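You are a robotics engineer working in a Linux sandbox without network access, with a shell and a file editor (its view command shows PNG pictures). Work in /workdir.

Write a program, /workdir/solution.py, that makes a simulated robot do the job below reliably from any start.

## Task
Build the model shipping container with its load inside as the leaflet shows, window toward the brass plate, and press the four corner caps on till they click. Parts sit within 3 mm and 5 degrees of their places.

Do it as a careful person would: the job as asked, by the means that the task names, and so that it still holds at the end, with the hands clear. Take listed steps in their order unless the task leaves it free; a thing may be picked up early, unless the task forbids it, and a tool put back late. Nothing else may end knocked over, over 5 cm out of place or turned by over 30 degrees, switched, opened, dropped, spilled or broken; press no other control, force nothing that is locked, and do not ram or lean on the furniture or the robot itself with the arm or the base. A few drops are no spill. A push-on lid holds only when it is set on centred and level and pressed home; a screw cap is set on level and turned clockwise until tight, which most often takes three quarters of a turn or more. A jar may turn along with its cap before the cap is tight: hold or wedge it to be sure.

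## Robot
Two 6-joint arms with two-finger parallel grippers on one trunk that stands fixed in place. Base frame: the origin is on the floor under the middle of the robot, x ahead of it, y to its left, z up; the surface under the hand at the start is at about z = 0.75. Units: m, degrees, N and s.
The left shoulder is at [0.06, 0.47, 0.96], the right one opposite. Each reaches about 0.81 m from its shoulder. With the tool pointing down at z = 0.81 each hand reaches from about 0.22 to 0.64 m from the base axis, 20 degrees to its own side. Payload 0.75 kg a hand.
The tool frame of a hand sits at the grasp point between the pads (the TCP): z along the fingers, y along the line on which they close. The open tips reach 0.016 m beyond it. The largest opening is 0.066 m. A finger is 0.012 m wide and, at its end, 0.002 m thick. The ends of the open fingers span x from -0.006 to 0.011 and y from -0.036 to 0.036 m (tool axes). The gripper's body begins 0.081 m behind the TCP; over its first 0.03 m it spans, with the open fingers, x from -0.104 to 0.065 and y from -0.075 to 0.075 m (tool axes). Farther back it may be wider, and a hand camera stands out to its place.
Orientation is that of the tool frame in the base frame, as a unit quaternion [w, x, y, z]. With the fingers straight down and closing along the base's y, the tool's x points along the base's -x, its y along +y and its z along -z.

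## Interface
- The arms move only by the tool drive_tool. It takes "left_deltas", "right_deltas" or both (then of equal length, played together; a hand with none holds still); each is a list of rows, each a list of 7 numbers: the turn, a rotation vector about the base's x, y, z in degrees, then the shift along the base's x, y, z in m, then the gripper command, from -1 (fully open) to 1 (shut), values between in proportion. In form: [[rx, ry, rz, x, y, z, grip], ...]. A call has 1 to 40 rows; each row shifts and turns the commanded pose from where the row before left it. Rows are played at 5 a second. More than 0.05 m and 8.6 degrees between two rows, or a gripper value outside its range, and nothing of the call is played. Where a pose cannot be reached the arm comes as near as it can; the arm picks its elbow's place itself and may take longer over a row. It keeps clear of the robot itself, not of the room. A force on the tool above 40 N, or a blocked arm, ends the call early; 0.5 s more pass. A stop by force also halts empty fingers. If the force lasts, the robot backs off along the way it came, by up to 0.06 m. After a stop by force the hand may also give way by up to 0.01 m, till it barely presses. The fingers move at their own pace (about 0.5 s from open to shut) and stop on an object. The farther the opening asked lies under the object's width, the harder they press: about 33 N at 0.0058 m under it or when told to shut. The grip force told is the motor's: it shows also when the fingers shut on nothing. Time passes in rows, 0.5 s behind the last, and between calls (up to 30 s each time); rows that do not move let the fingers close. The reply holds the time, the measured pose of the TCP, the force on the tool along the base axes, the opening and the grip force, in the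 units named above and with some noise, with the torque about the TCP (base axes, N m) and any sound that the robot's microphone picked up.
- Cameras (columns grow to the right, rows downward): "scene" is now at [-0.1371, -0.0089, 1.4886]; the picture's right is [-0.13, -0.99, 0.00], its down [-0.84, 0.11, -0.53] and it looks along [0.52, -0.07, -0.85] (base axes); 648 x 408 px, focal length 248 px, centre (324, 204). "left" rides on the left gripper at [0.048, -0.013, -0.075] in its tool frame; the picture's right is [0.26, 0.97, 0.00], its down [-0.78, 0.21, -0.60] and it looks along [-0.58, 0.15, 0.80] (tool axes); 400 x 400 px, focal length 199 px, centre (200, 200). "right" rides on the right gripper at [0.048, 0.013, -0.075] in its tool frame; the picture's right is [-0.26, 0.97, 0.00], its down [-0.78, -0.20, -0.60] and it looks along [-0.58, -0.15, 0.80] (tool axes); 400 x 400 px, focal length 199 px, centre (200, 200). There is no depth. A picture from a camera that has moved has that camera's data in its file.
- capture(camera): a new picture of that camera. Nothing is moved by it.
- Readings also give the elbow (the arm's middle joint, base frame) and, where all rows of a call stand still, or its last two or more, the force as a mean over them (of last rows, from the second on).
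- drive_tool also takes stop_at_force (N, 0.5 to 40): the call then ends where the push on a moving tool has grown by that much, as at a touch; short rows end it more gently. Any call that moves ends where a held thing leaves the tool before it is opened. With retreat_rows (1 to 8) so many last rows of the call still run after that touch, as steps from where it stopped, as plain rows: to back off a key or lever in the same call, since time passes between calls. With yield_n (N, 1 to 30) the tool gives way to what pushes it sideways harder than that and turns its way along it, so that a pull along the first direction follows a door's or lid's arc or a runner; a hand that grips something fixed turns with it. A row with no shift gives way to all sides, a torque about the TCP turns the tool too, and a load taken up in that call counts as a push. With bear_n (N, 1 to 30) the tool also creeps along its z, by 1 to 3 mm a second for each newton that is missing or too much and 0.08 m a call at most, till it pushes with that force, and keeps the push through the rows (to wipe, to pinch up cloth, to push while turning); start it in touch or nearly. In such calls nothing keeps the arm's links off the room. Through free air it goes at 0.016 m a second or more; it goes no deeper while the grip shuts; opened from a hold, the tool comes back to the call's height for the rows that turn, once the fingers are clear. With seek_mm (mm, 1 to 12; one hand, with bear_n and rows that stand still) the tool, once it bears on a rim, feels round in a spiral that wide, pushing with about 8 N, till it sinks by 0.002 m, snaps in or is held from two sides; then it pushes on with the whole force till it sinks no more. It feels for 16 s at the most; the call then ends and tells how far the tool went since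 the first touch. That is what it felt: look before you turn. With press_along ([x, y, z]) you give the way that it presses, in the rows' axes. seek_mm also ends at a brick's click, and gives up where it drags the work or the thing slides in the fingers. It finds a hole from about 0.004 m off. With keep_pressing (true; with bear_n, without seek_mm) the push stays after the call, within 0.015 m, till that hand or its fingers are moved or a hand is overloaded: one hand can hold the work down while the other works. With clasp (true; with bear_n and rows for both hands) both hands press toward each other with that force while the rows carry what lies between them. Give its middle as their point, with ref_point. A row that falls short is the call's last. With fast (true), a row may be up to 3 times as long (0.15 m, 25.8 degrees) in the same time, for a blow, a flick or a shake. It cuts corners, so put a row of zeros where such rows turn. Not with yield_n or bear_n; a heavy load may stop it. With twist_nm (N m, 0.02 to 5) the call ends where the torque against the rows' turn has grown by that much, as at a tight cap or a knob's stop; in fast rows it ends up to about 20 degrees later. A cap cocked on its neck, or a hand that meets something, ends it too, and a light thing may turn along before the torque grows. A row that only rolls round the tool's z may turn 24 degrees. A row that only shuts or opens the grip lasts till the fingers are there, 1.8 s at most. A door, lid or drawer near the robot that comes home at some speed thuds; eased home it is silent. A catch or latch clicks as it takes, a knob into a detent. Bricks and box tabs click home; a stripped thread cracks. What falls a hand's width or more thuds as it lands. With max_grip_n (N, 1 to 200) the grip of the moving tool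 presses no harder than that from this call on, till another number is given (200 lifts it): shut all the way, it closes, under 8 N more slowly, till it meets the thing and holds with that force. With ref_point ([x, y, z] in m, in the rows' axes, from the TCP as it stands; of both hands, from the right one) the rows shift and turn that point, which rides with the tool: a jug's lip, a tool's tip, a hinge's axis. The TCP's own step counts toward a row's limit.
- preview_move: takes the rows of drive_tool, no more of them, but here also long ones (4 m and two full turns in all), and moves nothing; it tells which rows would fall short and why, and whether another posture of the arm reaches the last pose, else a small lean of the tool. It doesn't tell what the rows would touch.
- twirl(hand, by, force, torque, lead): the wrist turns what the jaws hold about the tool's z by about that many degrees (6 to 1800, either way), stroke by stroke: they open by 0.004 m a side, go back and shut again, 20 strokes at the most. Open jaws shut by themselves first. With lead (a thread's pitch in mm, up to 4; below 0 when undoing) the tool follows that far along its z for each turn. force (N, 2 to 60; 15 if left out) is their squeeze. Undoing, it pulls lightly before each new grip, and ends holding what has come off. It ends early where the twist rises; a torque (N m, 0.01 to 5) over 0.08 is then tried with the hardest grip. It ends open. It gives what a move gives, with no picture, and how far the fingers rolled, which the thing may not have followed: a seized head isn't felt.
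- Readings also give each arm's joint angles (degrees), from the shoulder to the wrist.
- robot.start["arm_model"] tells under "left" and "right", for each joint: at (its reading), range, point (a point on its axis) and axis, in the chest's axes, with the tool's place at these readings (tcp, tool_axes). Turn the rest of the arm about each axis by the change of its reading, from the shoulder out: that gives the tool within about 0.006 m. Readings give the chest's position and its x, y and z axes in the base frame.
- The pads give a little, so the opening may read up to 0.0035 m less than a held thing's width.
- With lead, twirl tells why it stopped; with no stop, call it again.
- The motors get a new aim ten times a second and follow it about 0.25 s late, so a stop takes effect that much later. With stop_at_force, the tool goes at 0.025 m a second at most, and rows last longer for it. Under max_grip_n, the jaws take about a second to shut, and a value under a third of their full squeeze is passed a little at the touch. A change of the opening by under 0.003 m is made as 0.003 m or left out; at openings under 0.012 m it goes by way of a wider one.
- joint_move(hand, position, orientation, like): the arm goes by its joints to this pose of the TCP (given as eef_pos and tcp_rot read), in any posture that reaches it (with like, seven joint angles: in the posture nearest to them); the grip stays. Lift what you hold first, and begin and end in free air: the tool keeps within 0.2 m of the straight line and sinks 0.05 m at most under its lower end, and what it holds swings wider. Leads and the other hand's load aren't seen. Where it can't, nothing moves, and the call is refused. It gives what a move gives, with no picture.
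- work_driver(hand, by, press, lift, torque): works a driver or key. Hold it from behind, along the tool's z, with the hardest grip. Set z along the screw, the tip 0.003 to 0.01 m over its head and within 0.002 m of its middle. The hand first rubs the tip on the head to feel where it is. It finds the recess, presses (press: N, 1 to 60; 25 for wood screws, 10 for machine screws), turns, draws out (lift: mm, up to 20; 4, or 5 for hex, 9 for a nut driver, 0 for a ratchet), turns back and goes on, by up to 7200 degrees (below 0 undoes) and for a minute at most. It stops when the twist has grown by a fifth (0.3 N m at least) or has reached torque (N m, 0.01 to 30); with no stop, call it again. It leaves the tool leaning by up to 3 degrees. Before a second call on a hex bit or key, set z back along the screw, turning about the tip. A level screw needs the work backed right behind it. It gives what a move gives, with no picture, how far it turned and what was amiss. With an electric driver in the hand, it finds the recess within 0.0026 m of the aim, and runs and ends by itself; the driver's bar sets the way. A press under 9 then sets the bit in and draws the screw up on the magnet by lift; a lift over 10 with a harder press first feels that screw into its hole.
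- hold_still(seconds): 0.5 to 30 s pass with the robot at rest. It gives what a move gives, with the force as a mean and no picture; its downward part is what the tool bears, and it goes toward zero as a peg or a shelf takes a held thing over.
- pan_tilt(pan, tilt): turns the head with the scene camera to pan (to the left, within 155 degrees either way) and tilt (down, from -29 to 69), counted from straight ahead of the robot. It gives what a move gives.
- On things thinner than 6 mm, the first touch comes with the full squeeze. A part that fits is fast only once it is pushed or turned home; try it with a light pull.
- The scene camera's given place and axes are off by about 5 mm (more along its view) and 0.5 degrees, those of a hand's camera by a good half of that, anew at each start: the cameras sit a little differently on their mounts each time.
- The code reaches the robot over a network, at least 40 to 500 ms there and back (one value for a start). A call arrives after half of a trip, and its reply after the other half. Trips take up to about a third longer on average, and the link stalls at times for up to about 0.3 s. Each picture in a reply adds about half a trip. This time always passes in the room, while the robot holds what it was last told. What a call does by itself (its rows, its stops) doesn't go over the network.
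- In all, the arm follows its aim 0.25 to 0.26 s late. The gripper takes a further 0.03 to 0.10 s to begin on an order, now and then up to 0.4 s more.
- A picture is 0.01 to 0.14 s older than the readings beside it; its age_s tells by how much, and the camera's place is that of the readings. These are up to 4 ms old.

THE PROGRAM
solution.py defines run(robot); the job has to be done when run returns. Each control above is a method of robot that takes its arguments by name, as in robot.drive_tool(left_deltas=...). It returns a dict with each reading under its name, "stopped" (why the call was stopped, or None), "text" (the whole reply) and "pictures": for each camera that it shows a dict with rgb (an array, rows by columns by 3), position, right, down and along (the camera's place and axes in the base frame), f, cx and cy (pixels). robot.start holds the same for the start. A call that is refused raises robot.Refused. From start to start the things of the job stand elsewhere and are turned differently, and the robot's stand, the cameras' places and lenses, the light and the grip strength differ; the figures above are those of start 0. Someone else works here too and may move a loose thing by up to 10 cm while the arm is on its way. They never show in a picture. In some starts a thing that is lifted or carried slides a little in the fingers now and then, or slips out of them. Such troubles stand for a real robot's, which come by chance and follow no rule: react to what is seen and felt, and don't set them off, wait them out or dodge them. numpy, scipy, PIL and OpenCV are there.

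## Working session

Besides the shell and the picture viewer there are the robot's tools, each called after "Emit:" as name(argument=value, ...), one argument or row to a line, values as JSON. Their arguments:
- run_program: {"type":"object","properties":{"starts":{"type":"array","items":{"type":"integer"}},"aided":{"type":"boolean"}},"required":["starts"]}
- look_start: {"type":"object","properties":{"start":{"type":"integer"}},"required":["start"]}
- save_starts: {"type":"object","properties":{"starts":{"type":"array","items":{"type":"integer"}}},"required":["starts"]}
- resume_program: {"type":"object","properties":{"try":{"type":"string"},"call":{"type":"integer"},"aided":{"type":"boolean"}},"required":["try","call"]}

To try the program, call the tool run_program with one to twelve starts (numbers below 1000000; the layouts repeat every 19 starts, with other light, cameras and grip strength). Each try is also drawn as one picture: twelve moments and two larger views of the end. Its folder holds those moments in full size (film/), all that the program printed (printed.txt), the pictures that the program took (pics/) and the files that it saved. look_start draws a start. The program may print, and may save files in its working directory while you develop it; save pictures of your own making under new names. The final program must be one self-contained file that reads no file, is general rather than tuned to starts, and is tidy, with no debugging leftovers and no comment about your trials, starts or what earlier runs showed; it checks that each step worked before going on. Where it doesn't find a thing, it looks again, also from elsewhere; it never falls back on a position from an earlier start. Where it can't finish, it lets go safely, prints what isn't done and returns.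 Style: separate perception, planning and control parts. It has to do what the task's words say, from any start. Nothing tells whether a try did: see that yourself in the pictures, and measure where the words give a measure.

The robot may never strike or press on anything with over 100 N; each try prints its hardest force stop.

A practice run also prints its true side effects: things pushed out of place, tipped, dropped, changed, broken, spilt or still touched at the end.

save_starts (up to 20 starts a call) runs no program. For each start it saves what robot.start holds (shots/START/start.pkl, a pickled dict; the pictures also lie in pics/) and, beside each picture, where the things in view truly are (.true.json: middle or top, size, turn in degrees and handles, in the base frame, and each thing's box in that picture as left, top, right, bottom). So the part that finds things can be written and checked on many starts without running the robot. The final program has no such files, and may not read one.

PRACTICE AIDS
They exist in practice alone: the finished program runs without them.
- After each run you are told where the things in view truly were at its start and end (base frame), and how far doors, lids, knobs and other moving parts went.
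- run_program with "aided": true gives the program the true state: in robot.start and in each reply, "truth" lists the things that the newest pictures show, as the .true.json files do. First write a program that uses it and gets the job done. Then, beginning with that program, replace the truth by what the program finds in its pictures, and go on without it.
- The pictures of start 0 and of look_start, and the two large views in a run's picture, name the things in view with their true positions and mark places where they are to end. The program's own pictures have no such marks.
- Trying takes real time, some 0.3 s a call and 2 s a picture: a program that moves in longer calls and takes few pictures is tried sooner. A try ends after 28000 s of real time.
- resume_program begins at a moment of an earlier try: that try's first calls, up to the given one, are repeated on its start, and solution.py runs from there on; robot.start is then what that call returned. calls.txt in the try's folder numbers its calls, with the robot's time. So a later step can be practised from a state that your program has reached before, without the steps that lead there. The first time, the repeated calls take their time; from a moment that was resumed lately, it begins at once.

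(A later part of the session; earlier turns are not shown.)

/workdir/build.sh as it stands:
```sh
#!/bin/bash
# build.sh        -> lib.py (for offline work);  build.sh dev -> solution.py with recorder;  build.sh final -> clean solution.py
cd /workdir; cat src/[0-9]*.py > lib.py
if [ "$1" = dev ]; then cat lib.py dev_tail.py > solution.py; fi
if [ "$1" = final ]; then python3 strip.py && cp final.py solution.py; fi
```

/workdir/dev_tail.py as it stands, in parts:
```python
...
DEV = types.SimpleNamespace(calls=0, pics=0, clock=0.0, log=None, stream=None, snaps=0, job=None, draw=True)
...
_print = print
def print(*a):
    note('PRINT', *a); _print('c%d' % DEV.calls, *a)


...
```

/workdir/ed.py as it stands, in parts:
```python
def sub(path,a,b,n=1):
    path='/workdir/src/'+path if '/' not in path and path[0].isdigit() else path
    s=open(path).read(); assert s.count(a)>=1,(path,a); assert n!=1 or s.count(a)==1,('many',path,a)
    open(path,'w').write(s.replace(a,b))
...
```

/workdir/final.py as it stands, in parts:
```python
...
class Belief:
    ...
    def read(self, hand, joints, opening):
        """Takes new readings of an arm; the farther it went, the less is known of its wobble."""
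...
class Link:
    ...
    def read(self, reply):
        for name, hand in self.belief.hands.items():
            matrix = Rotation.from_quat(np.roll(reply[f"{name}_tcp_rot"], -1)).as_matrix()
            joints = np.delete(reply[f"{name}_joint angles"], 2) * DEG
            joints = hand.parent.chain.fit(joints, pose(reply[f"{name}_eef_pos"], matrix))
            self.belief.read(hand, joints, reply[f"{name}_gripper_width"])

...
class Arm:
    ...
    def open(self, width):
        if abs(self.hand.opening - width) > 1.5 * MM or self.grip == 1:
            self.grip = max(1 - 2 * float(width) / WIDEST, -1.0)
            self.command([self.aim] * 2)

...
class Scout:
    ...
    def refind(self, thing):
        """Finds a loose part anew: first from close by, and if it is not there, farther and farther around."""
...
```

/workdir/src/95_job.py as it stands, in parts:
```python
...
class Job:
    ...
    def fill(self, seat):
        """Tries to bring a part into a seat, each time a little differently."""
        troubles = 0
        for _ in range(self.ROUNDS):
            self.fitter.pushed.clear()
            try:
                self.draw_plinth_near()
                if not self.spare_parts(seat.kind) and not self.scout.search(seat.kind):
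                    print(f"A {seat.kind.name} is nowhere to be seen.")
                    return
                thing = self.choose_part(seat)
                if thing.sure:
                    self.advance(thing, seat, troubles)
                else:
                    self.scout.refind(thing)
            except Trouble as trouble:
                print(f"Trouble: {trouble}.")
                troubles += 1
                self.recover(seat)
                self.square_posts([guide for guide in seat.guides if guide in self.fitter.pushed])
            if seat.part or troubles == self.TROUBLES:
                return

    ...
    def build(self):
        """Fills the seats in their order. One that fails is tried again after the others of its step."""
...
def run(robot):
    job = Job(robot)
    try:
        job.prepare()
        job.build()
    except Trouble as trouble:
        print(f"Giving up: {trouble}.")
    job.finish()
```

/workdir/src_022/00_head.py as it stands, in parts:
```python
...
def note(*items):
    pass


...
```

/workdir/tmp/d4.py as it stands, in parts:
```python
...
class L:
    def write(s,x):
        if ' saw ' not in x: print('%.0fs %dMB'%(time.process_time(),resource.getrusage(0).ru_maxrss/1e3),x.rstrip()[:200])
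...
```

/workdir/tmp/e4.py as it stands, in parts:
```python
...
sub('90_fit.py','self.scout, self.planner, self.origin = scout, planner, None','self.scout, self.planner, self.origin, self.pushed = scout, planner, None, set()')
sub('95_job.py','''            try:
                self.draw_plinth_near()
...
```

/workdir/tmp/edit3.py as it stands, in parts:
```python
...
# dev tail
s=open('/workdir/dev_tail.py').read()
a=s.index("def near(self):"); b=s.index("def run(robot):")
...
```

```bash
cd /workdir && cat src/00_head.py && cat src/90_fit.py
```

```text
"""Builds the model shipping container of the leaflet with two arms.

The file has five parts: geometry (poses, the kit, the arms), perception (pictures, a filter that
calibrates the arms and follows every part, the search for parts), planning (free space, grasps,
paths, where to slide the plinth), control (moves, grips, insertions) and the job itself.
Lengths are in metres and angles in radians unless a name says otherwise.
"""
import contextlib
import functools
import itertools

import cv2
import numpy as np
from scipy.linalg import block_diag
from scipy.optimize import linear_sum_assignment
from scipy.spatial import ConvexHull, cKDTree
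from scipy.spatial.transform import Rotation

MM = 1e-3
DEG = np.pi / 180
X, Y, Z = np.eye(3)


class Trouble(Exception):
    """A step did not work out."""


class Moved(Trouble):
    """The model is not where it was."""


def note(*items):
    pass


# ======================================================================================
# Geometry: poses
# ======================================================================================

def norm(v, axis=None):
    return np.linalg.norm(v, axis=axis)


def unit(v):
    return np.asarray(v, float) / max(norm(v), 1e-12)


def rot(vector):
    return cv2.Rodrigues(np.asarray(vector, float))[0]


def rot_vector(matrix):
    return Rotation.from_matrix(matrix[:3, :3]).as_rotvec()


def pose(position=(0, 0, 0), matrix=None):
    result = np.eye(4)
    result[:3, 3] = position
    if matrix is not None:
        result[:3, :3] = matrix
    return result


def turn(vector):
    return pose(matrix=rot(vector))


def flat_pose(x, y, z, yaw):
    return pose((x, y, z), rot(Z * yaw))


def shifted(frame, shift):
    """The frame moved by a shift given in the base frame."""
    return pose(frame[:3, 3] + shift, frame[:3, :3])


def inverse(frame):
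    return pose(-frame[:3, :3].T @ frame[:3, 3], frame[:3, :3].T)


def apply(frame, points):
    return points @ frame[:3, :3].T + frame[:3, 3]


def yaw_of(frame):
    return np.arctan2(frame[1, 0], frame[0, 0])


def tilt_of(frame):
    return np.arccos(np.clip(frame[2, 2], -1, 1))


def nudge(frame, twist):
    """The frame after a small turn and shift along its own axes."""
    return frame @ pose(twist[3:], rot(twist[:3]))


def twist_between(first, second):
    step = inverse(first) @ second
    return np.r_[rot_vector(step), step[:3, 3]]


def blend(first, second, share):
    return nudge(first, twist_between(first, second) * share)


def adjoint(frame):
    """Maps a twist along the frame's own axes to one in the base frame."""
    x, y, z = frame[:3, 3]
    result = np.zeros((6, 6))
    result[:3, :3] = result[3:, 3:] = frame[:3, :3]
    result[3:, :3] = np.array([[0, -z, y], [z, 0, -x], [-y, x, 0]]) @ frame[:3, :3]
    return result


def turn_onto(source, target):
    """The shortest rotation that takes one direction to another."""
    axis = np.cross(source, target)
    return rot(unit(axis) * np.arctan2(norm(axis), np.dot(source, target)))


def levelled(frame):
    """The rotation nearest to the frame's in which one of its axes stands upright."""
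    upward = frame[:3, np.abs(frame[2, :3]).argmax()]
    return (turn_onto(upward * np.sign(upward[2]), Z) @ frame[:3, :3]).round(9)


# ======================================================================================
# Control: taking parts and setting them in
# ======================================================================================

class Fitter:
    """Carries out the moves that the planners chose, and checks each."""

    HOVER = 2.5 * MM
    DIP = 4.5 * MM
    DIPS = 7
    NO_FORCE = np.zeros(3)

    def __init__(self, scout, planner):
        self.scout, self.planner, self.origin, self.pushed = scout, planner, None, set()
        self.link, self.belief, self.arms = scout.link, scout.belief, scout.arms

    def approach(self, touch, place, height, opening):
        """Brings the open hand that high above a grip."""
        arm, tool = self.arms[touch.hand], touch.tool(place)
        if any(map(self.belief.held, self.arms)):
            raise Trouble("a hand is not free")
        self.scout.clear(self.belief.other(touch.hand))
        arm.open(min(opening, touch.hand.opening + 1 * MM))
        arm.travel(touch.hand.joints_for(shifted(tool, way_up(tool) * height)))
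        arm.open(opening)

    def grasp(self, touch, place, kind):
        """Goes down around what stands at that place and shuts the fingers on it."""
        arm, tool = self.arms[touch.hand], touch.tool(place)
        up = way_up(tool)
        arm.open(touch.opening)
        height = (touch.hand.pose - tool)[:3, 3] @ up
        arm.settle(shifted(tool, up * height), np.eye(4), spread(2, 2, 2, 4), 2)
        try:
            arm.straight(shifted(tool, up * 4 * MM), 9 * MM)
            if (touch.hand.pose - tool)[:3, 3] @ up > 9 * MM:
                raise Trouble(f"the fingers do not pass the {kind.name}")
            arm.settle(tool @ pose(PADS), pose(PADS), spread(1.2, 1.2, 1, 1.1), 3)
            arm.shut(kind.squeeze)
            note("shut", touch.hand.opening / MM)
            if not arm.holds(touch.grip.width):
                raise Trouble(f"the fingers missed the {kind.name}")
        except Trouble:
            self.withdraw(touch.hand, touch.opening, height)
            raise

    def withdraw(self, hand, opening, height):
        self.arms[hand].open(opening)
        self.arms[hand].rise(way_up(hand.pose) * height)

    def pull(self, touch, rod, course):
        """Slides the plinth by one of its rods."""
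        hand, plinth, foot = touch.hand, self.scout.plinth, pose((rod.real, rod.imag, 0))
        self.approach(touch, course[0], touch.station.lift, touch.opening)
        self.scout.track_plinth(self.scout.snap(hand))
        self.grasp(touch, plinth.pose @ foot, ROD)
        start = hand.pose
        try:
            self.arms[hand].drag([touch.tool(place) @ inverse(touch.tool(course[0])) @ start for place in course])
        finally:
            shift = (hand.pose - start)[:3, 3] * (1, 1, 0)
            nearest = min(course, key=lambda place: norm((place - course[0])[:3, 3] - shift))
            place = pose(course[0][:3, 3] + shift, nearest[:3, :3])
            self.belief.put(plinth, None, place @ inverse(foot), spread(0.03, 0.1, 0.1, 0.3))
            self.belief.loosen(plinth, spread(0, 7, 3, 0), place)
            self.withdraw(hand, touch.opening, touch.station.lift)

    def take(self, thing, touch, leave):
        """Picks a part up. False if it is not where it was, so that the grip has to be planned anew."""
        hand, before = touch.hand, thing.pose
        self.approach(touch, before, Planner.CLEAR, WIDEST if thing.kind in WALLS else touch.opening)
        if not self.scout.confirm(thing, hand):
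            return False
        change = twist_between(touch.tool(before), touch.tool(thing.pose))
        if norm(change[3:]) > 5 * MM or norm(change[:3]) > 7 * DEG:
            return False
        thing.sure, self.origin = False, Station(thing.pose, thing.kind.turns, touch.station.depth)
        self.grasp(touch, thing.pose, thing.kind)
        self.attach(thing, touch, leave)
        self.link.clicked = False
        self.arms[hand].rise(Z * touch.station.lift)
        return True

    def attach(self, thing, touch, leave):
        """The fingers have centred and squared the part. Its frame is turned to that of where it is to go."""
        hand, grip = touch.hand, touch.grip
        held = inverse(hand.pose) @ thing.pose @ touch.turn @ grip.frame
        held = pose(held[:3, 3] * (1, 0, 1), turn_onto(held[:3, 1], Y) @ held[:3, :3])
        self.belief.put(thing, hand, hand.pose @ held @ inverse(leave.turn @ grip.frame), np.zeros(6))
        self.may_have_slid(thing, 1.5 * CREEP)
        thing.width = grip.width

    def may_have_slid(self, thing, sigmas):
        self.belief.loosen(thing, sigmas, thing.parent.pose @ pose(PADS))

    def headroom(self, thing):
        """How much lower than it is thought to a corner of a held part may hang."""
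        tilt = np.sqrt(np.diag(self.belief.doubt(thing, thing.parent))[:2].max())
        return min(2.5 * tilt * thing.shape.radius, 45 * MM)

    def holds(self, thing):
        return isinstance(thing.parent, Hand) and self.arms[thing.parent].holds(thing.width)

    def check_hold(self, thing):
        if not self.holds(thing):
            raise Trouble(f"the {thing.kind.name} has slipped out")

    @staticmethod
    def height(thing, station):
        return (thing.pose - station.place)[2, 3]

    def deliver(self, thing, station, opening):
        """Sets a held part down, at a second go if need be. Gives the hands that are there to see it."""
        try:
            return self.set_down(thing, station, opening)
        except Trouble as trouble:
            if not self.holds(thing):
                raise
            print(f"Trying again, as {trouble}.")
            self.arms[thing.parent].park()
            self.scout.locate_plinth(thing.parent)
            return self.set_down(thing, station, opening)

    def set_down(self, thing, station, opening):
        """Carries a held part to a station, sets it in and lets go."""
        hand, arm = thing.parent, self.arms[thing.parent]
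        eyes = self.line_up(thing, station)
        try:
            if station.depth:
                self.engage(thing, station, eyes)
            if station.depth > 20 * MM:
                eyes = [hand]
                with contextlib.suppress(Trouble):
                    self.scout.clear(self.belief.other(hand))
            if thing.kind is CAP and isinstance(station, Seat):
                self.press(thing, station)
            else:
                self.lower(thing, station)
                self.centre(thing, station)
        except Trouble:
            self.may_have_slid(thing, SLIDE)
            arm.rise(Z * (station.lift - self.height(thing, station)))
            arm.rise(Z * self.headroom(thing))
            raise
        finally:
            self.may_have_pushed(thing, station)
        self.let_go(thing, station, opening)
        return eyes

    def let_go(self, thing, station, opening):
        """Opens the fingers. The part drops the rest of the way, and one that is askew tips level."""
        hand, height, seated = thing.parent, self.height(thing, station), isinstance(station, Seat)
        self.arms[hand].open(opening)
        place, sigmas = shifted(thing.pose, -Z * height), spread(1.2, 1.5, 0.8, 0.8)
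        thing.sure = not seated and np.abs(station.place[2, :3]).max() > 0.999
        if seated:
            place = flat_pose(*thing.middle[:2], place[2, 3], yaw_of(place))
            sigmas = spread(0.3, min(0.4 * MM / thing.shape.high[0] / DEG, 1.5), 0.5, 0.3 + max(height / MM - 2.5, 0))
        elif not thing.sure:
            floor = ground(self.belief, thing.middle[None], thing)[0]
            place = shifted(thing.kind.resting(levelled(place)), np.r_[thing.middle[:2], floor])
        self.belief.put(thing, station.plinth if seated else None, place, sigmas)
        self.withdraw(hand, opening, Planner.CLEAR)

    def line_up(self, thing, station):
        """Carries a held part to above a station and measures it there. Gives the hands that see it."""
        hand, arm = thing.parent, self.arms[thing.parent]
        for _ in range(4):
            self.check_hold(thing)
            turn_about, headroom = self.planner.best_turn(thing, station), self.headroom(thing)
            if turn_about is None:
                break
            self.belief.reframe(thing, inverse(turn_about))
            self.scout.clear(self.belief.other(hand))
            above = arm.farthest(shifted(station.place, Z * station.lift) @ inverse(thing.local), Z * headroom)
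            arm.travel(hand.joints_for(above))
            self.check_hold(thing)
            eyes, goal = self.scout.post_lookout(thing), above @ thing.local
            self.scout.watch(thing, eyes)
            error = twist_between(thing.pose, goal)
            note("lined up", thing.kind.name, len(eyes), error / spread(1, 1, 1, 1), headroom / MM)
            if norm(error[:3]) < 5 * DEG and norm(error[3:]) < 10 * MM and headroom < 20 * MM:
                return eyes
        raise Trouble(f"the {thing.kind.name} sits badly in the fingers")

    def hover(self, thing, mouth):
        """The pose just above the mouth from which a swing of the shoulder brings the part into it."""
        hand = thing.parent
        above = np.clip((thing.pose - mouth)[2, 3], self.HOVER - 0.5 * MM, self.HOVER + 0.5 * MM)
        joints = self.arms[hand].swung(hand.joints_for(mouth @ inverse(thing.local)), thing.local, -above)
        return hand.pose_at(joints) @ thing.local

    @staticmethod
    def tolerances(thing, station):
        half = thing.shape.high[:2]
        return np.r_[np.minimum(0.9 * MM / half[::-1], 1 * DEG), min(0.3 * station.play[1] / half[0], 1 * DEG),
                     0.45 * station.play, 1 * MM]

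    def aim_at(self, thing, station, aim, eyes):
        """Holds a part just above a station's mouth, but for the twist given as the aim. Gives what came of that."""
        tolerances = self.tolerances(thing, station)
        for look in range(3):
            goal = self.hover(thing, nudge(station.mouth, aim))
            error = twist_between(thing.pose, goal)
            if look and (np.abs(error) < 1.5 * tolerances).all():
                break
            if look and norm(error[:3]) > 6 * DEG:
                raise Trouble(f"the {thing.kind.name} has slid in the fingers")
            self.arms[thing.parent].settle(goal, thing.local, tolerances, 12)
            self.check_hold(thing)
            if look < 2:
                self.scout.watch(thing, eyes)
        if self.height(thing, station) > station.depth + self.HOVER + 3.5 * MM:
            raise Trouble(f"the {thing.kind.name} is caught on something")
        return aim + twist_between(goal, thing.pose)

    def engage(self, thing, station, eyes):
        """Brings a held part into the mouth of a station: aim, dip, and after a miss aim anew."""
        misses = []
        for _ in range(self.DIPS):
            doubt = self.belief.doubt(thing, self.scout.plinth)
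            aim = self.aim_at(thing, station, next_aim(thing.kind, station.play, misses, doubt), eyes)
            entered = self.dip(thing, station, eyes)
            if entered.all():
                return
            misses.append((aim, entered))
            note("miss", thing.kind.name, len(misses), aim / spread(1, 1, 1, 1), entered)
            self.arms[thing.parent].rise(Z * (self.HOVER + 1.5 * MM - self.ends(thing, station).min()))
            self.may_have_slid(thing, CREEP)
            self.may_have_pushed(thing, station)
        raise Trouble(f"the {thing.kind.name} does not go in")

    @staticmethod
    def ends(thing, station):
        """How high above a station's mouth the two ends of a part's underside are."""
        return apply(thing.pose, np.outer((-1, 1), X) * thing.shape.high)[:, 2] - station.mouth[2, 3]

    def dip(self, thing, station, eyes):
        """Sinks a held part into the mouth below it, at a light push or a firmer one. Gives which ends went in.

        A wall sinks even with one end on top of a post, as it tips in the fingers. Only a look tells.
        """
        arm = self.arms[thing.parent]
        for depth in self.DIP, 1.5 * self.DIP:
            arm.swing(thing.local, self.ends(thing, station).mean() + depth, self.NO_FORCE)
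            note("dip", thing.kind.name, twist_between(station.mouth, thing.pose) / spread(1, 1, 1, 1))
            sunk = self.ends(thing, station).mean() < -2.2 * MM
            if sunk:
                break
        if not sunk or thing.kind not in WALLS:
            return np.full(2, sunk)
        arm.straight(shifted(station.mouth, -Z * 8 * MM) @ inverse(thing.local), 3 * MM, self.NO_FORCE)
        note("deeper", twist_between(station.mouth, thing.pose) / spread(1, 1, 1, 1))
        self.may_have_slid(thing, SLIDE / 3)
        self.scout.watch(thing, eyes)
        note("ends", self.ends(thing, station) / MM)
        return self.ends(thing, station) < -3 * MM

    def may_have_pushed(self, thing, station):
        """A wall shifts and twists its posts on their rods."""
        for guide in station.guides if thing.kind in WALLS else []:
            self.belief.loosen(guide.part, spread(0, 2, 0.4, 0))
            self.pushed.add(guide)

    def lower(self, thing, station):
        """Goes down till the part rests, or in a recess nearly does, with more force where it binds.

        One that sticks when it is well in may yet fall home once it is let go.
        """
        arm, force, floor = self.arms[thing.parent], 0, 0.8 * MM if station.depth else -1.5 * MM
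        while force <= 12 and self.height(thing, station) > floor + 1.3 * MM:
            before = self.height(thing, station)
            goal = before - 35 * MM if before > 40 * MM else floor
            arm.straight(shifted(station.home, Z * goal) @ inverse(thing.local), 6 * MM, -Z * force)
            note("lower", thing.kind.name, force, twist_between(station.home, thing.pose) / spread(1, 1, 1, 1))
            self.check_hold(thing)
            if not station.depth:
                return
            if norm((thing.pose - station.home)[:2, 3]) > 4 * MM:
                raise Trouble(f"the {thing.kind.name} is pushed off its way")
            if self.height(thing, station) > goal + (5 * MM if goal > floor else 0):
                force += 4
        if self.height(thing, station) > max(3 * MM, station.depth / 2):
            raise Trouble(f"the {thing.kind.name} is stuck")

    def centre(self, thing, station):
        """Brings a part that is all but down into the middle of its play."""
        if isinstance(station, Seat) and thing.kind not in (POST, ROOF):
            if thing.kind in WALLS:
                self.scout.track_plinth(self.scout.snap(thing.parent))
            middle, goal = pose(thing.shape.middle), shifted(station.home, Z * max(self.height(thing, station), 1 * MM))
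            tolerances = 1.3 * self.tolerances(thing, station)
            self.arms[thing.parent].settle(goal @ middle, thing.local @ middle, tolerances, 4, self.NO_FORCE)

    def square(self, seat):
        """Pushes a post flat against its rod with one finger, till a look shows that it is not twisted."""
        for _ in range(3):
            touch = self.planner.prod(seat)
            hand, arm, end = touch.hand, self.arms[touch.hand], touch.grip.end
            self.approach(touch, seat.home, Planner.CLEAR, Prod.OPENING)
            self.scout.track_plinth(self.scout.snap(hand))
            tool, inward = touch.tool(seat.home), -(seat.home @ touch.turn)[:3, 1]
            arm.straight(tool, 9 * MM)
            arm.settle(tool @ end, end, spread(2, 1.5, 0.8, 2), 3)
            for depth, force in (1 * MM, 0), (2 * MM, 2.5), (-Prod.GAP, 0):
                arm.straight(shifted(tool, inward * (Prod.GAP + depth)), 3 * MM, inward * force)
                note("prod", force, twist_between(seat.home @ touch.turn @ touch.grip.frame, hand.pose @ end)[3:] / MM)
            self.withdraw(hand, Prod.OPENING, Planner.CLEAR)
            self.belief.put(seat.part, seat.plinth, seat.home, spread(0.2, 3, 0.5, 0.2))
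            if self.scout.twist_of(seat.part) < 3.5 * DEG:
                return
        raise Trouble("a post stays twisted")

    def press(self, cap, seat):
        """Pushes a held cap down its rod, harder and harder, till it clicks."""
        for force in 0, 6, 11, 16, 21, 26:
            goal = max(self.height(cap, seat) - (2 if force else 8) * MM, -2 * MM)
            self.arms[cap.parent].straight(shifted(seat.place, Z * goal) @ inverse(cap.local), 4 * MM, -Z * force)
            note("press", force, twist_between(seat.place, cap.pose) / spread(1, 1, 1, 1), self.link.clicked)
            if self.link.clicked:
                return
            self.check_hold(cap)
            if self.height(cap, seat) < -3 * MM:
                break
        raise Trouble("the cap does not click")

    def verify(self, thing, seat, eyes):
        """Looks whether a part sits in its seat: first by the cameras of those hands, then from elsewhere."""
        traces = [self.scout.track_plinth(self.scout.snap(hand)).get(thing) for hand in eyes]
        if share_fitting(traces)[0] < Sight.CLEAR or not seat.takes(thing):
            if self.scout.study(thing) < Sight.GOOD or not seat.takes(thing):
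                raise Trouble(f"the {thing.kind.name} does not sit right")
        self.accept(thing, seat)

    def accept(self, thing, seat):
        """Makes a part one of the model."""
        if thing.parent is None:
            self.belief.put(thing, seat.plinth, thing.pose, spread(0.5, 0.5, 0.5, 0.5))
        seat.part, thing.sure, thing.missed, self.link.clicked = thing, True, 0, False
        self.belief.pin(thing, pose(np.r_[thing.pose[:2, 3], seat.place[2, 3]], rot(Z * yaw_of(thing.pose))),
                        spread(0.3, 1000, 1000, 0.3), seat.plinth)

    def put_away(self, thing):
        """Puts a held part down on a free spot; a wall goes back into its rack if it can."""
        stations = itertools.chain([self.origin] * (thing.kind in WALLS), self.planner.anywhere(thing))
        within_reach = (station for station in stations if self.planner.best_turn(thing, station) is not None)
        for station in itertools.islice(within_reach, 4):
            with contextlib.suppress(Trouble):
                self.deliver(thing, station, min(thing.width + 8 * MM, WIDEST))
            if not self.holds(thing):
                return

    def free_hands(self):
        """Puts down what the hands still hold. Gives the kind and the last place of each part that they lost."""
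        lost = []
        for hand in self.arms:
            thing = self.belief.held(hand)
            if thing and self.holds(thing):
                self.put_away(thing)
            if thing and thing.parent is hand and not self.holds(thing):
                lost.append((thing.kind, thing.middle))
                self.belief.remove(thing)
                with contextlib.suppress(Trouble):
                    self.withdraw(hand, min(thing.width + 6 * MM, WIDEST), Planner.CLEAR)
        return lost
```

```bash
cd /workdir && python3 - <<'E'
from ed import *
sub('00_head.py','''    """The model is not where it was."""

''','''    """The model is not where it was."""


SETBACKS = (Trouble, ArithmeticError, LookupError, ValueError, RuntimeError, cv2.error)

''')
sub('95_job.py','''                    self.scout.refind(thing)
            except Trouble as trouble:''','''                    self.scout.refind(thing)
            except SETBACKS as trouble:''')
sub('95_job.py','''        job.build()
    except Trouble as trouble:''','''        job.build()
    except SETBACKS as trouble:''')
E
sed -i 's/        except Trouble as trouble:\n            print(f"Giving up/XX/' dev_tail.py
python3 - <<'E'
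s=open('/workdir/dev_tail.py').read()
s=s.replace('''            job.build()
        except Trouble as trouble:''','''            job.build()
        except SETBACKS as trouble:''')
s=s.replace('''def print(*a):
    note('PRINT', *a); _print('c%d' % DEV.calls, *a)''','''def print(*a):
    note('PRINT', *a); _print('c%d' % DEV.calls, *a)
    if sys.exc_info()[0] and not issubclass(sys.exc_info()[0], Trouble): note('TRACE', traceback.format_exc()[-2500:])''')
open('/workdir/dev_tail.py','w').write(s)
E
./build.sh final; python3 lint.py final.py; ./build.sh dev; cat simbatch.sh; (time ./simbatch.sh s23 "0.06 0.1 0.1" 5 3 16) 2>&1 | tail -5; tail -30 tmp/s23.txt
```

```text
unused ['run']
unknown attrs ['Refused', 'T', 'append', 'astype', 'clip', 'copy', 'get', 'items', 'max', 'mean', 'min', 'pop', 'setdefault', 'sum', 'tolist']
#!/bin/bash
# simbatch.sh out "slip slide move" seed layouts...
cd /workdir; out=$1; p=$2; seed=$3; shift 3; cp solution.py tmp/sol_$out.py; : > tmp/$out.txt
printf "%s\n" "$@" | SOL=/workdir/tmp/sol_$out.py xargs -P ${PAR:-2} -I{} sh -c "nice python3 sim.py {} $seed $p > tmp/$out.{}.part 2>&1; cat tmp/$out.{}.part >> tmp/$out.txt; rm tmp/$out.{}.part"

real	3m44.165s
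user	6m27.433s
sys	0m1.110s
   c600 SLIDE door [ 0.33 -0.26  0.94]
   c630 HIT left hand/post 2.2 mm
   c642 HIT left hand/post 3.7 mm
   c654 HIT right hand/post 1.5 mm
   c665 HIT right hand/post 2.6 mm
   c666 HIT right hand/post 2.3 mm
   c700 SLIP cap [0.385 0.162 0.793]
   c700 lies [0.363 0.166 0.769] 180.000
   c701 Trouble: the left arm was stopped (the held thing left the tool).
   c771 SLIDE cap [0.252 0.407 0.782]
== s16_5 OK calls 1030 pics 333 clock 2611.9 cpu 220
   c426 SLIDE marble block [ 0.44 -0.12  0.88]
   c497 SLIP post [0.44 0.28 0.94]
   c497 lies [0.458 0.341 0.771] 90.000
   c498 Trouble: the left arm was stopped (the held thing left the tool).
   c592 SLIP post [ 0.51 -0.31  0.93]
   c592 lies [ 0.462 -0.38   0.771] 90.000
   c593 Trouble: the right arm was stopped (the held thing left the tool).
   c606 MOVED cap 0.068
   c800 HIT right hand/post 2.4 mm
   c811 HIT left hand/post 2.5 mm
   c824 HIT right hand/post 3.7 mm
   c824 HIT right hand/plinth 1.7 mm
   c824 HIT right hand/post 7.8 mm
   c837 HIT left hand/plinth 2.0 mm
   c837 HIT left hand/long wall 1.5 mm
   c837 HIT left hand/post 8.0 mm
   c985 SLIP cap [ 0.427 -0.379  0.792]
   c985 lies [ 0.38  -0.369  0.77 ] 90.000
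   c986 Trouble: the right arm was stopped (the held thing left the tool).
```

```bash
cd /workdir && cat src/85_scout.py
```

```text
# ======================================================================================
# Control: looking
# ======================================================================================

class Scout:
    """Moves the cameras to where they tell most, and keeps track of the things.

    usual: how well the model fits the pictures of each hand when it is where it is thought to be.
    """

    PATCH = np.mgrid[-0.06:0.07:0.03, -0.06:0.07:0.03, 0:0.05:0.04].reshape(3, -1).T

    def __init__(self, link, space, arms):
        self.link, self.space, self.arms, self.belief = link, space, arms, space.belief
        self.sight = Sight(self.belief)
        self.finder, self.viewer = Finder(self.sight), Viewer(space)
        self.plinth, self.brass = self.belief.add(PLINTH, np.eye(4), np.zeros(6)), 0
        self.head_angles, self.strictness, self.usual = [(0, 55), (-12, 50), (12, 50)], 1.0, {}

    def hand_for(self, point):
        return self.belief.hands["left" if point[1] > -0.03 else "right"]

    def snap(self, hand):
        return self.sight.picture(self.link.capture(hand.name), hand)

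    def go_and_look(self, hand, target, points, distances, **wishes):
        """Takes a hand to the best place to see the points from."""
        sample = Picture(self.link.lenses[hand.name], hand.camera, hand)
        self.arms[hand].travel(self.viewer.choose(sample, target, points, distances, **wishes))

    def clear(self, hand):
        """Parks a hand, unless it holds something. The other one goes first if it hangs over it."""
        other = self.belief.other(hand)
        offset = (other.pose - hand.pose)[:3, 3]
        if not self.belief.held(hand):
            if offset[2] > 0 and norm(offset) < 0.3 and not self.belief.held(other):
                with contextlib.suppress(Trouble):
                    self.arms[other].park()
            self.arms[hand].park()

    def view(self, hand, target, points, distances, **wishes):
        """A picture from the best place to see the points from, by the other hand if that one is not free."""
        hand = self.belief.other(hand) if self.belief.held(hand) else hand
        self.clear(self.belief.other(hand))
        self.arms[hand].open_wide()
        self.go_and_look(hand, target, points, distances, **wishes)
        return self.snap(hand)

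    def overview(self):
        """A picture of the whole table, each from a slightly different angle."""
        for hand in self.arms:
            self.clear(hand)
        pan, tilt = self.head_angles.pop(0)
        self.head_angles.append((pan, tilt))
        self.link.call("pan_tilt", pan=pan, tilt=tilt)
        return self.sight.picture(self.link.capture("scene"))

    def model(self):
        return [self.plinth] + [thing for thing in self.belief.things if thing.parent is self.plinth and thing.sure]

    def model_fit(self, traces):
        """How well the traces of a picture bear out the model, and by how many points."""
        traces, back = [traces[thing] for thing in self.model() if thing in traces], inverse(self.plinth.pose)
        if not traces:
            return 0, 0
        tangents = np.vstack([trace.tangents @ (back @ trace.thing.pose)[:3, :3].T for trace in traces])
        return balanced_mean(np.concatenate([trace.hits for trace in traces]), tangents), len(tangents)

    def view_plinth(self, hand, **wishes):
        place = self.plinth.pose
        return self.view(hand, apply(place, Z * 30 * MM), apply(place, PLINTH.sketches[60][0][:, 0]), (0.19, 0.23),
                         high=True, **wishes)

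    def spot_plinth(self, picture):
        """Takes the plinth to be where a search of the whole picture finds it, turned as little as may be."""
        found = min(self.finder.plinth(picture) @ PLINTH.turns, key=lambda place: norm(place - self.plinth.pose))
        self.belief.put(self.plinth, None, found, spread(0.03, 0, 0, 0.3))

    def measure_model(self, picture):
        """Whether a picture shows the whole model. If that is not clearly where it was, it is searched for."""
        best, state = 0.8 * self.usual[picture.hand], None
        for look, doubt in (None, 0.02), (None, 0.25), (lambda: picture, 1), (self.overview, 1):
            with self.belief.trial():
                if look:
                    self.spot_plinth(look())
                self.belief.loosen(self.plinth, doubt * spread(0, 3, 10, 0))
                with self.sight.being_strict():
                    fit, count = self.model_fit(self.sight.observe(picture, self.model()))
                if fit > best and count > 150:
                    best, state = fit, self.belief.save()
            if best > 0.9 * self.usual[picture.hand]:
                break
        if state:
            self.belief.restore(state)
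        return bool(state)

    def locate_plinth(self, hand):
        """Measures the model anew."""
        for roll in 0, 60, -60, 0:
            with contextlib.suppress(Trouble):
                if self.measure_model(self.view_plinth(hand, near=np.eye(6)[5] * roll * DEG if roll else None)):
                    return
            hand = self.belief.other(hand)
        raise Trouble("the plinth is not to be made out")

    def calibrate(self, hand):
        """Looks at the plinth with the wrist turned in several ways, which tells the errors of the arm.

        If the pictures do not all agree in the end, the plinth is searched for and it begins again.
        """
        for bar in 0.72, 0.68, 0.64, 0.6, 0.56:
            pictures, saved = [], self.belief.save()
            for forearm, roll in (0, 0), (-35, -70), (35, -30), (35, 90), (-35, 40):
                joints = np.array([0, 0, 0, forearm, 0, roll]) * DEG
                pictures.append(self.view_plinth(hand, earlier=pictures, near=joints))
                if self.sight.refine(self.plinth, pictures[-1:]) < Sight.GOOD:
                    break
            with self.belief.trial():
                fits = [self.sight.refine(self.plinth, [picture]) for picture in pictures]
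            note("calibration", np.array(fits))
            if len(fits) == 5 and min(fits) > bar:
                self.usual[hand] = np.mean(fits)
                self.brass += sum(self.finder.brass_side(self.plinth, picture) for picture in pictures)
                return pictures
            self.belief.restore(saved)
            self.glimpse_plinth()
        raise Trouble(f"the {hand.name} camera does not make out the plinth")

    def glimpse_plinth(self):
        """Finds the plinth in a picture of the whole table, and gives that."""
        picture = self.overview()
        self.spot_plinth(picture)
        self.belief.loosen(self.plinth, spread(0, 1.5, 8, 0))
        self.sight.observe(picture)
        return picture

    def sweep(self, spots, earlier=()):
        """Pictures of the table around the spots, as far as they can be had."""
        pictures = []
        for spot in spots:
            with contextlib.suppress(Trouble):
                pictures.append(self.view(self.hand_for(spot), spot, spot + self.PATCH, (0.16, 0.2), high=True,
                                          earlier=[*earlier, *pictures]))
                self.sight.observe(pictures[-1])
        return pictures

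    def survey(self):
        """Finds the plinth, calibrates both arms on it, and finds the boards and the parts."""
        for arm in self.arms.values():
            arm.jump(arm.home)
        pictures = [self.glimpse_plinth()]
        centre = self.plinth.middle
        self.space.zones.append(Fixture(LEAFLET, pose((centre[0] - 0.04, centre[1], TABLE))))
        for name, side in SIDES.items():
            pictures += self.calibrate(self.belief.hands[name])
            steps = np.array([(-7, -9), (7, -9), (7, 0), (7, 8), (-7, 8), (-7, 0)]) * (0.01, 0.01 * side)
            pictures += self.sweep(self.finder.wood_middle(pictures[0], centre, side) + np.c_[steps, [30 * MM] * 6])
        self.face_brass_plate()
        self.find_all(pictures, centre)

    def face_brass_plate(self):
        """Turns the plinth's frame so that the brass plate is on its -y side."""
        for hand, side in itertools.product(self.arms, (-1, 1)):
            if abs(self.brass) < 1.5:
                face = apply(self.plinth.pose, np.array([(x, 67 * side, 6) for x in range(-100, 101, 20)]) * MM)
                with contextlib.suppress(Trouble):
                    picture = self.view(hand, face[5], face, (0.16, 0.2, 0.24), facing=[self.plinth.pose[:3, 1]],
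                                        high=True)
                    self.track_plinth(picture)
                    self.brass += self.finder.brass_side(self.plinth, picture)
        note("brass", self.brass)
        if abs(self.brass) < 1.5:
            raise Trouble("the brass plate is nowhere to be seen")
        if self.brass > 0:
            self.belief.reframe(self.plinth, PLINTH.turns[1])

    def find_all(self, pictures, centre):
        area = Finder.AREA[::3]
        for side in SIDES.values():
            near = (np.abs(area[:, :2] - centre[:2] - (-0.04, 0.3 * side)) < (0.13, 0.14)).all(1)
            self.finder.find(pictures, BOARD, 1, area[near])
        self.finder.outline_table(pictures)
        for kind in PARTS:
            for thing in self.finder.find(pictures, kind, kind.count, self.finder.area()):
                thing.sure = self.convincing(thing) and tilt_of(thing.pose) < 8 * DEG
        for thing in [thing for thing in self.belief.things if thing.kind in PARTS and not self.convincing(thing)]:
            self.refind(thing)
        for kind in PARTS:
            while len(self.belief.all(kind)) < kind.count and self.search(kind):
                pass
        racked = [thing for thing in self.belief.things if thing.kind in WALLS + (POST,) and thing.pose[2, 2] > 0.9]
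        self.belief.fixtures += [Fixture(thing.kind.rack, thing.pose) for thing in racked]

    @staticmethod
    def convincing(thing):
        """Whether a find is beyond doubt. A wall shows less of itself; caps and pallets are easily mistaken."""
        bars = {CAP: 1.62, PALLET: 1.6, **dict.fromkeys(WALLS, 1.25)}
        return bool(thing) and thing.worth > bars.get(thing.kind, 1.45)

    def haunts(self, kind, near):
        """Groups of spots to look at for a thing: near the point given, where its colour shows, and everywhere."""
        if near is not None:
            yield np.r_[near[:2], TABLE + 20 * MM] + np.array([(-4, 0, 0), (3, 5, 0), (3, -5, 0)]) * 0.01
        scene = self.overview()
        self.sight.observe(scene)
        yield from self.finder.hints(scene, kind, 3)[:, None] + np.array([(-2, 0, 0), (2, 0, 0)]) * 0.01
        spots = np.mgrid[0.3:0.62:0.14, -0.56:0.6:0.14, 0:1].reshape(3, -1).T + Z * (TABLE + 20 * MM)
        spots = spots[self.belief.table_room(spots) > -30 * MM]
        rows = [spots[spots[:, 1] == y] for y in np.unique(spots[:, 1])]
        yield from sorted(rows, key=lambda row: abs(row[0, 1] - (0 if near is None else near[1])))

    def search(self, kind, near=None, doubtful=None):
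        """Looks for one more thing of that kind. If none is convincing, the best of the doubtful ones is taken."""
        earlier = []
        for spots in self.haunts(kind, near):
            pictures = self.sweep(spots)
            found = self.finder.find(pictures + earlier, kind, 1, self.finder.area(spots, 0.14), askew=kind in WALLS)
            thing, earlier = self.inspect(found[0]) if found else None, pictures
            if self.convincing(thing):
                return thing
            if thing:
                self.belief.remove(thing)
                doubtful = max(thing, doubtful or thing, key=lambda thing: thing.worth)
        if doubtful:
            return self.inspect(self.belief.add(kind, doubtful.pose, spread(2, 2, 1.5, 1.5)))
        return None

    def inspect(self, thing):
        """Finds a loose part anew from close by. Gives None if it is not about there."""
        kind, middle, pictures = thing.kind, thing.middle, []
        points, distances = apply(thing.pose, kind.sketches[60][0][:, 0]), np.array([0.07, 0.1]) + kind.shape.radius
        for facing in [thing.pose[:3, 2]], None, [X, Y]:
            with contextlib.suppress(Trouble):
                pictures.append(self.view(self.hand_for(middle), middle, points, distances, earlier=pictures,
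                                          facing=facing))
                self.sight.observe(pictures[-1], [other for other in self.belief.things if other is not thing])
        self.belief.remove(thing)
        self.finder.follow_boards(pictures)
        for found in self.finder.find(pictures, kind, 1, self.finder.area(middle[None], 0.11), askew=True):
            found.sure = norm(found.middle - middle) < 50 * MM
            return found
        return None

    def refind(self, thing):
        """Finds a loose part anew: first from close by, and if it is not there, farther and farther around."""
        found = self.inspect(thing)
        if self.convincing(found):
            return found
        if found:
            self.belief.remove(found)
        return self.search(thing.kind, thing.middle, found)

    def confirm(self, thing, hand):
        """Measures a part that is about to be taken. False if it is not about where it was.

        Less is asked of the fit each time that it has fallen short.
        """
        picture, tipped = self.snap(hand), tilt_of(thing.pose) > 4 * DEG or thing.kind in WALLS
        self.belief.loosen(thing, spread(2 * tipped, 3, 3, 1 * tipped), pose(thing.middle))
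        bar = Sight.GOOD + self.strictness * (0.1 if thing.kind in WALLS else 0.28)
        thing.sure = share_fitting([self.sight.observe(picture).get(thing)])[0] > bar
        self.strictness = 1.0 if thing.sure else self.strictness / 2
        if thing.sure and thing.parent is None:
            self.finder.settle(thing, [picture])
        return thing.sure

    def track_plinth(self, picture):
        """Absorbs a picture of the model, which may have been pushed a little, or moved. Gives the traces."""
        things = [thing for thing in self.belief.things if not isinstance(thing.parent, Hand)]
        usual, outcomes = self.usual[picture.hand], []
        for sigmas, handicap in (spread(0, 0.1, 0.25, 0), 0), (spread(0, 2, 5, 0), 0.06):
            with self.belief.trial():
                self.belief.loosen(self.plinth, sigmas)
                traces = self.sight.observe(picture, things)
                fit, count = self.model_fit(traces)
                outcomes.append((fit - handicap, count, traces, self.belief.save()))
            if (0.92 * usual - fit) * count < 12:
                break
        note("track" * (len(outcomes) > 1), usual, *[np.array(outcome[:2]) for outcome in outcomes])
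        fit, count, traces, state = max(outcomes, key=lambda outcome: outcome[0])
        if (0.78 * usual - fit) * count > 12:
            raise Moved("the model has been moved")
        self.belief.restore(state)
        self.usual[picture.hand] += 0.1 * (fit - usual) * (count > 150)
        for thing, trace in traces.items():
            thing.missed = 0 if trace.fit > Sight.GOOD else thing.missed + (len(trace.points) > 30)
        return traces

    def study(self, thing):
        """Measures a part of the model from two sides. Gives how well the pictures bear it out."""
        points, pictures = apply(thing.pose, thing.kind.sketches[60][0][:, 0]), []
        for _ in range(2):
            pictures.append(self.view(self.hand_for(thing.middle), thing.middle, points, (0.09, 0.13, 0.18),
                                      earlier=pictures))
            self.track_plinth(pictures[-1])
        shift = spread(3, 3, 2, 3), spread(1, 1, 1, 1)
        return self.sight.reconsider(thing, pictures, pose(thing.middle), shift, 0.15)

    def twist_of(self, post):
        """Looks at a post from above. Gives how far it is twisted on its rod."""
        marks = POST.shape.marks[:, 0]
        points = apply(post.pose, marks[marks[:, 2] > POST.height - 4 * MM])
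        self.track_plinth(self.view(self.hand_for(post.middle), points.mean(0), points, (0.07, 0.1, 0.13), facing=[Z]))
        note("twist", post.local[:3, 3], yaw_of(post.local) / DEG, np.sqrt(self.belief.doubt(post, post.parent)[2, 2]) / DEG)
        return abs(yaw_of(post.local))

    def watch(self, thing, eyes):
        """Measures the model and a held part by the cameras of those hands.

        The part may have slid in the fingers, and then it may hide what should be seen of the model.
        """
        pictures = [self.snap(hand) for hand in eyes]
        refit = functools.partial(self.sight.reconsider, thing, pictures, thing.parent.pose @ pose(PADS),
                                  (SLIDE, 1.5 * CREEP), 0.2 / len(eyes))
        for picture in pictures:
            try:
                self.track_plinth(picture)
            except Moved:
                refit()
                self.track_plinth(picture)
        refit()

    def post_lookout(self, thing):
        """Puts the free hand where it sees what matters of a held part. Gives the hands that see the part."""
        holder, marks = thing.parent, thing.shape.marks[:, 0]
        points, ends = apply(thing.pose, marks), np.abs(marks[:, 0]) > thing.shape.high[0] - 15 * MM
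        if thing.kind in WALLS + (ROOF,):
            points, facing = points[ends] - 12 * MM * Z, [thing.pose[:3, 1]] if thing.kind in WALLS else None
        else:
            points = points[points[:, 2] < points[:, 2].min() + 10 * MM]
            facing = [holder.pose[:3, 1], 0.8 * np.cross(holder.pose[:3, 1], Z)]
        points = points[::len(points) // 40 + 1]
        try:
            self.go_and_look(self.belief.other(holder), points.mean(0), points, (0.09, 0.13, 0.17, 0.22, 0.28, 0.35),
                             facing=facing)
        except Trouble:
            return [holder]
        return [holder, self.belief.other(holder)]
```

```bash
cd /workdir && grep "==" tmp/s23.txt; rm -rf src_023; cp -r src src_023; cp solution.py tmp/sol023.py; df -h . | tail -1; du -sh runs; free -m
```

```text
== s3_5 OK calls 844 pics 247 clock 2127.3 cpu 168
== s16_5 OK calls 1030 pics 333 clock 2611.9 cpu 220
/dev/vda        252G   14G   68G  18% /
11G	runs
               total        used        free      shared  buff/cache   available
Mem:            3984         393        3499          13         355        3591
Swap:              0           0           0
```

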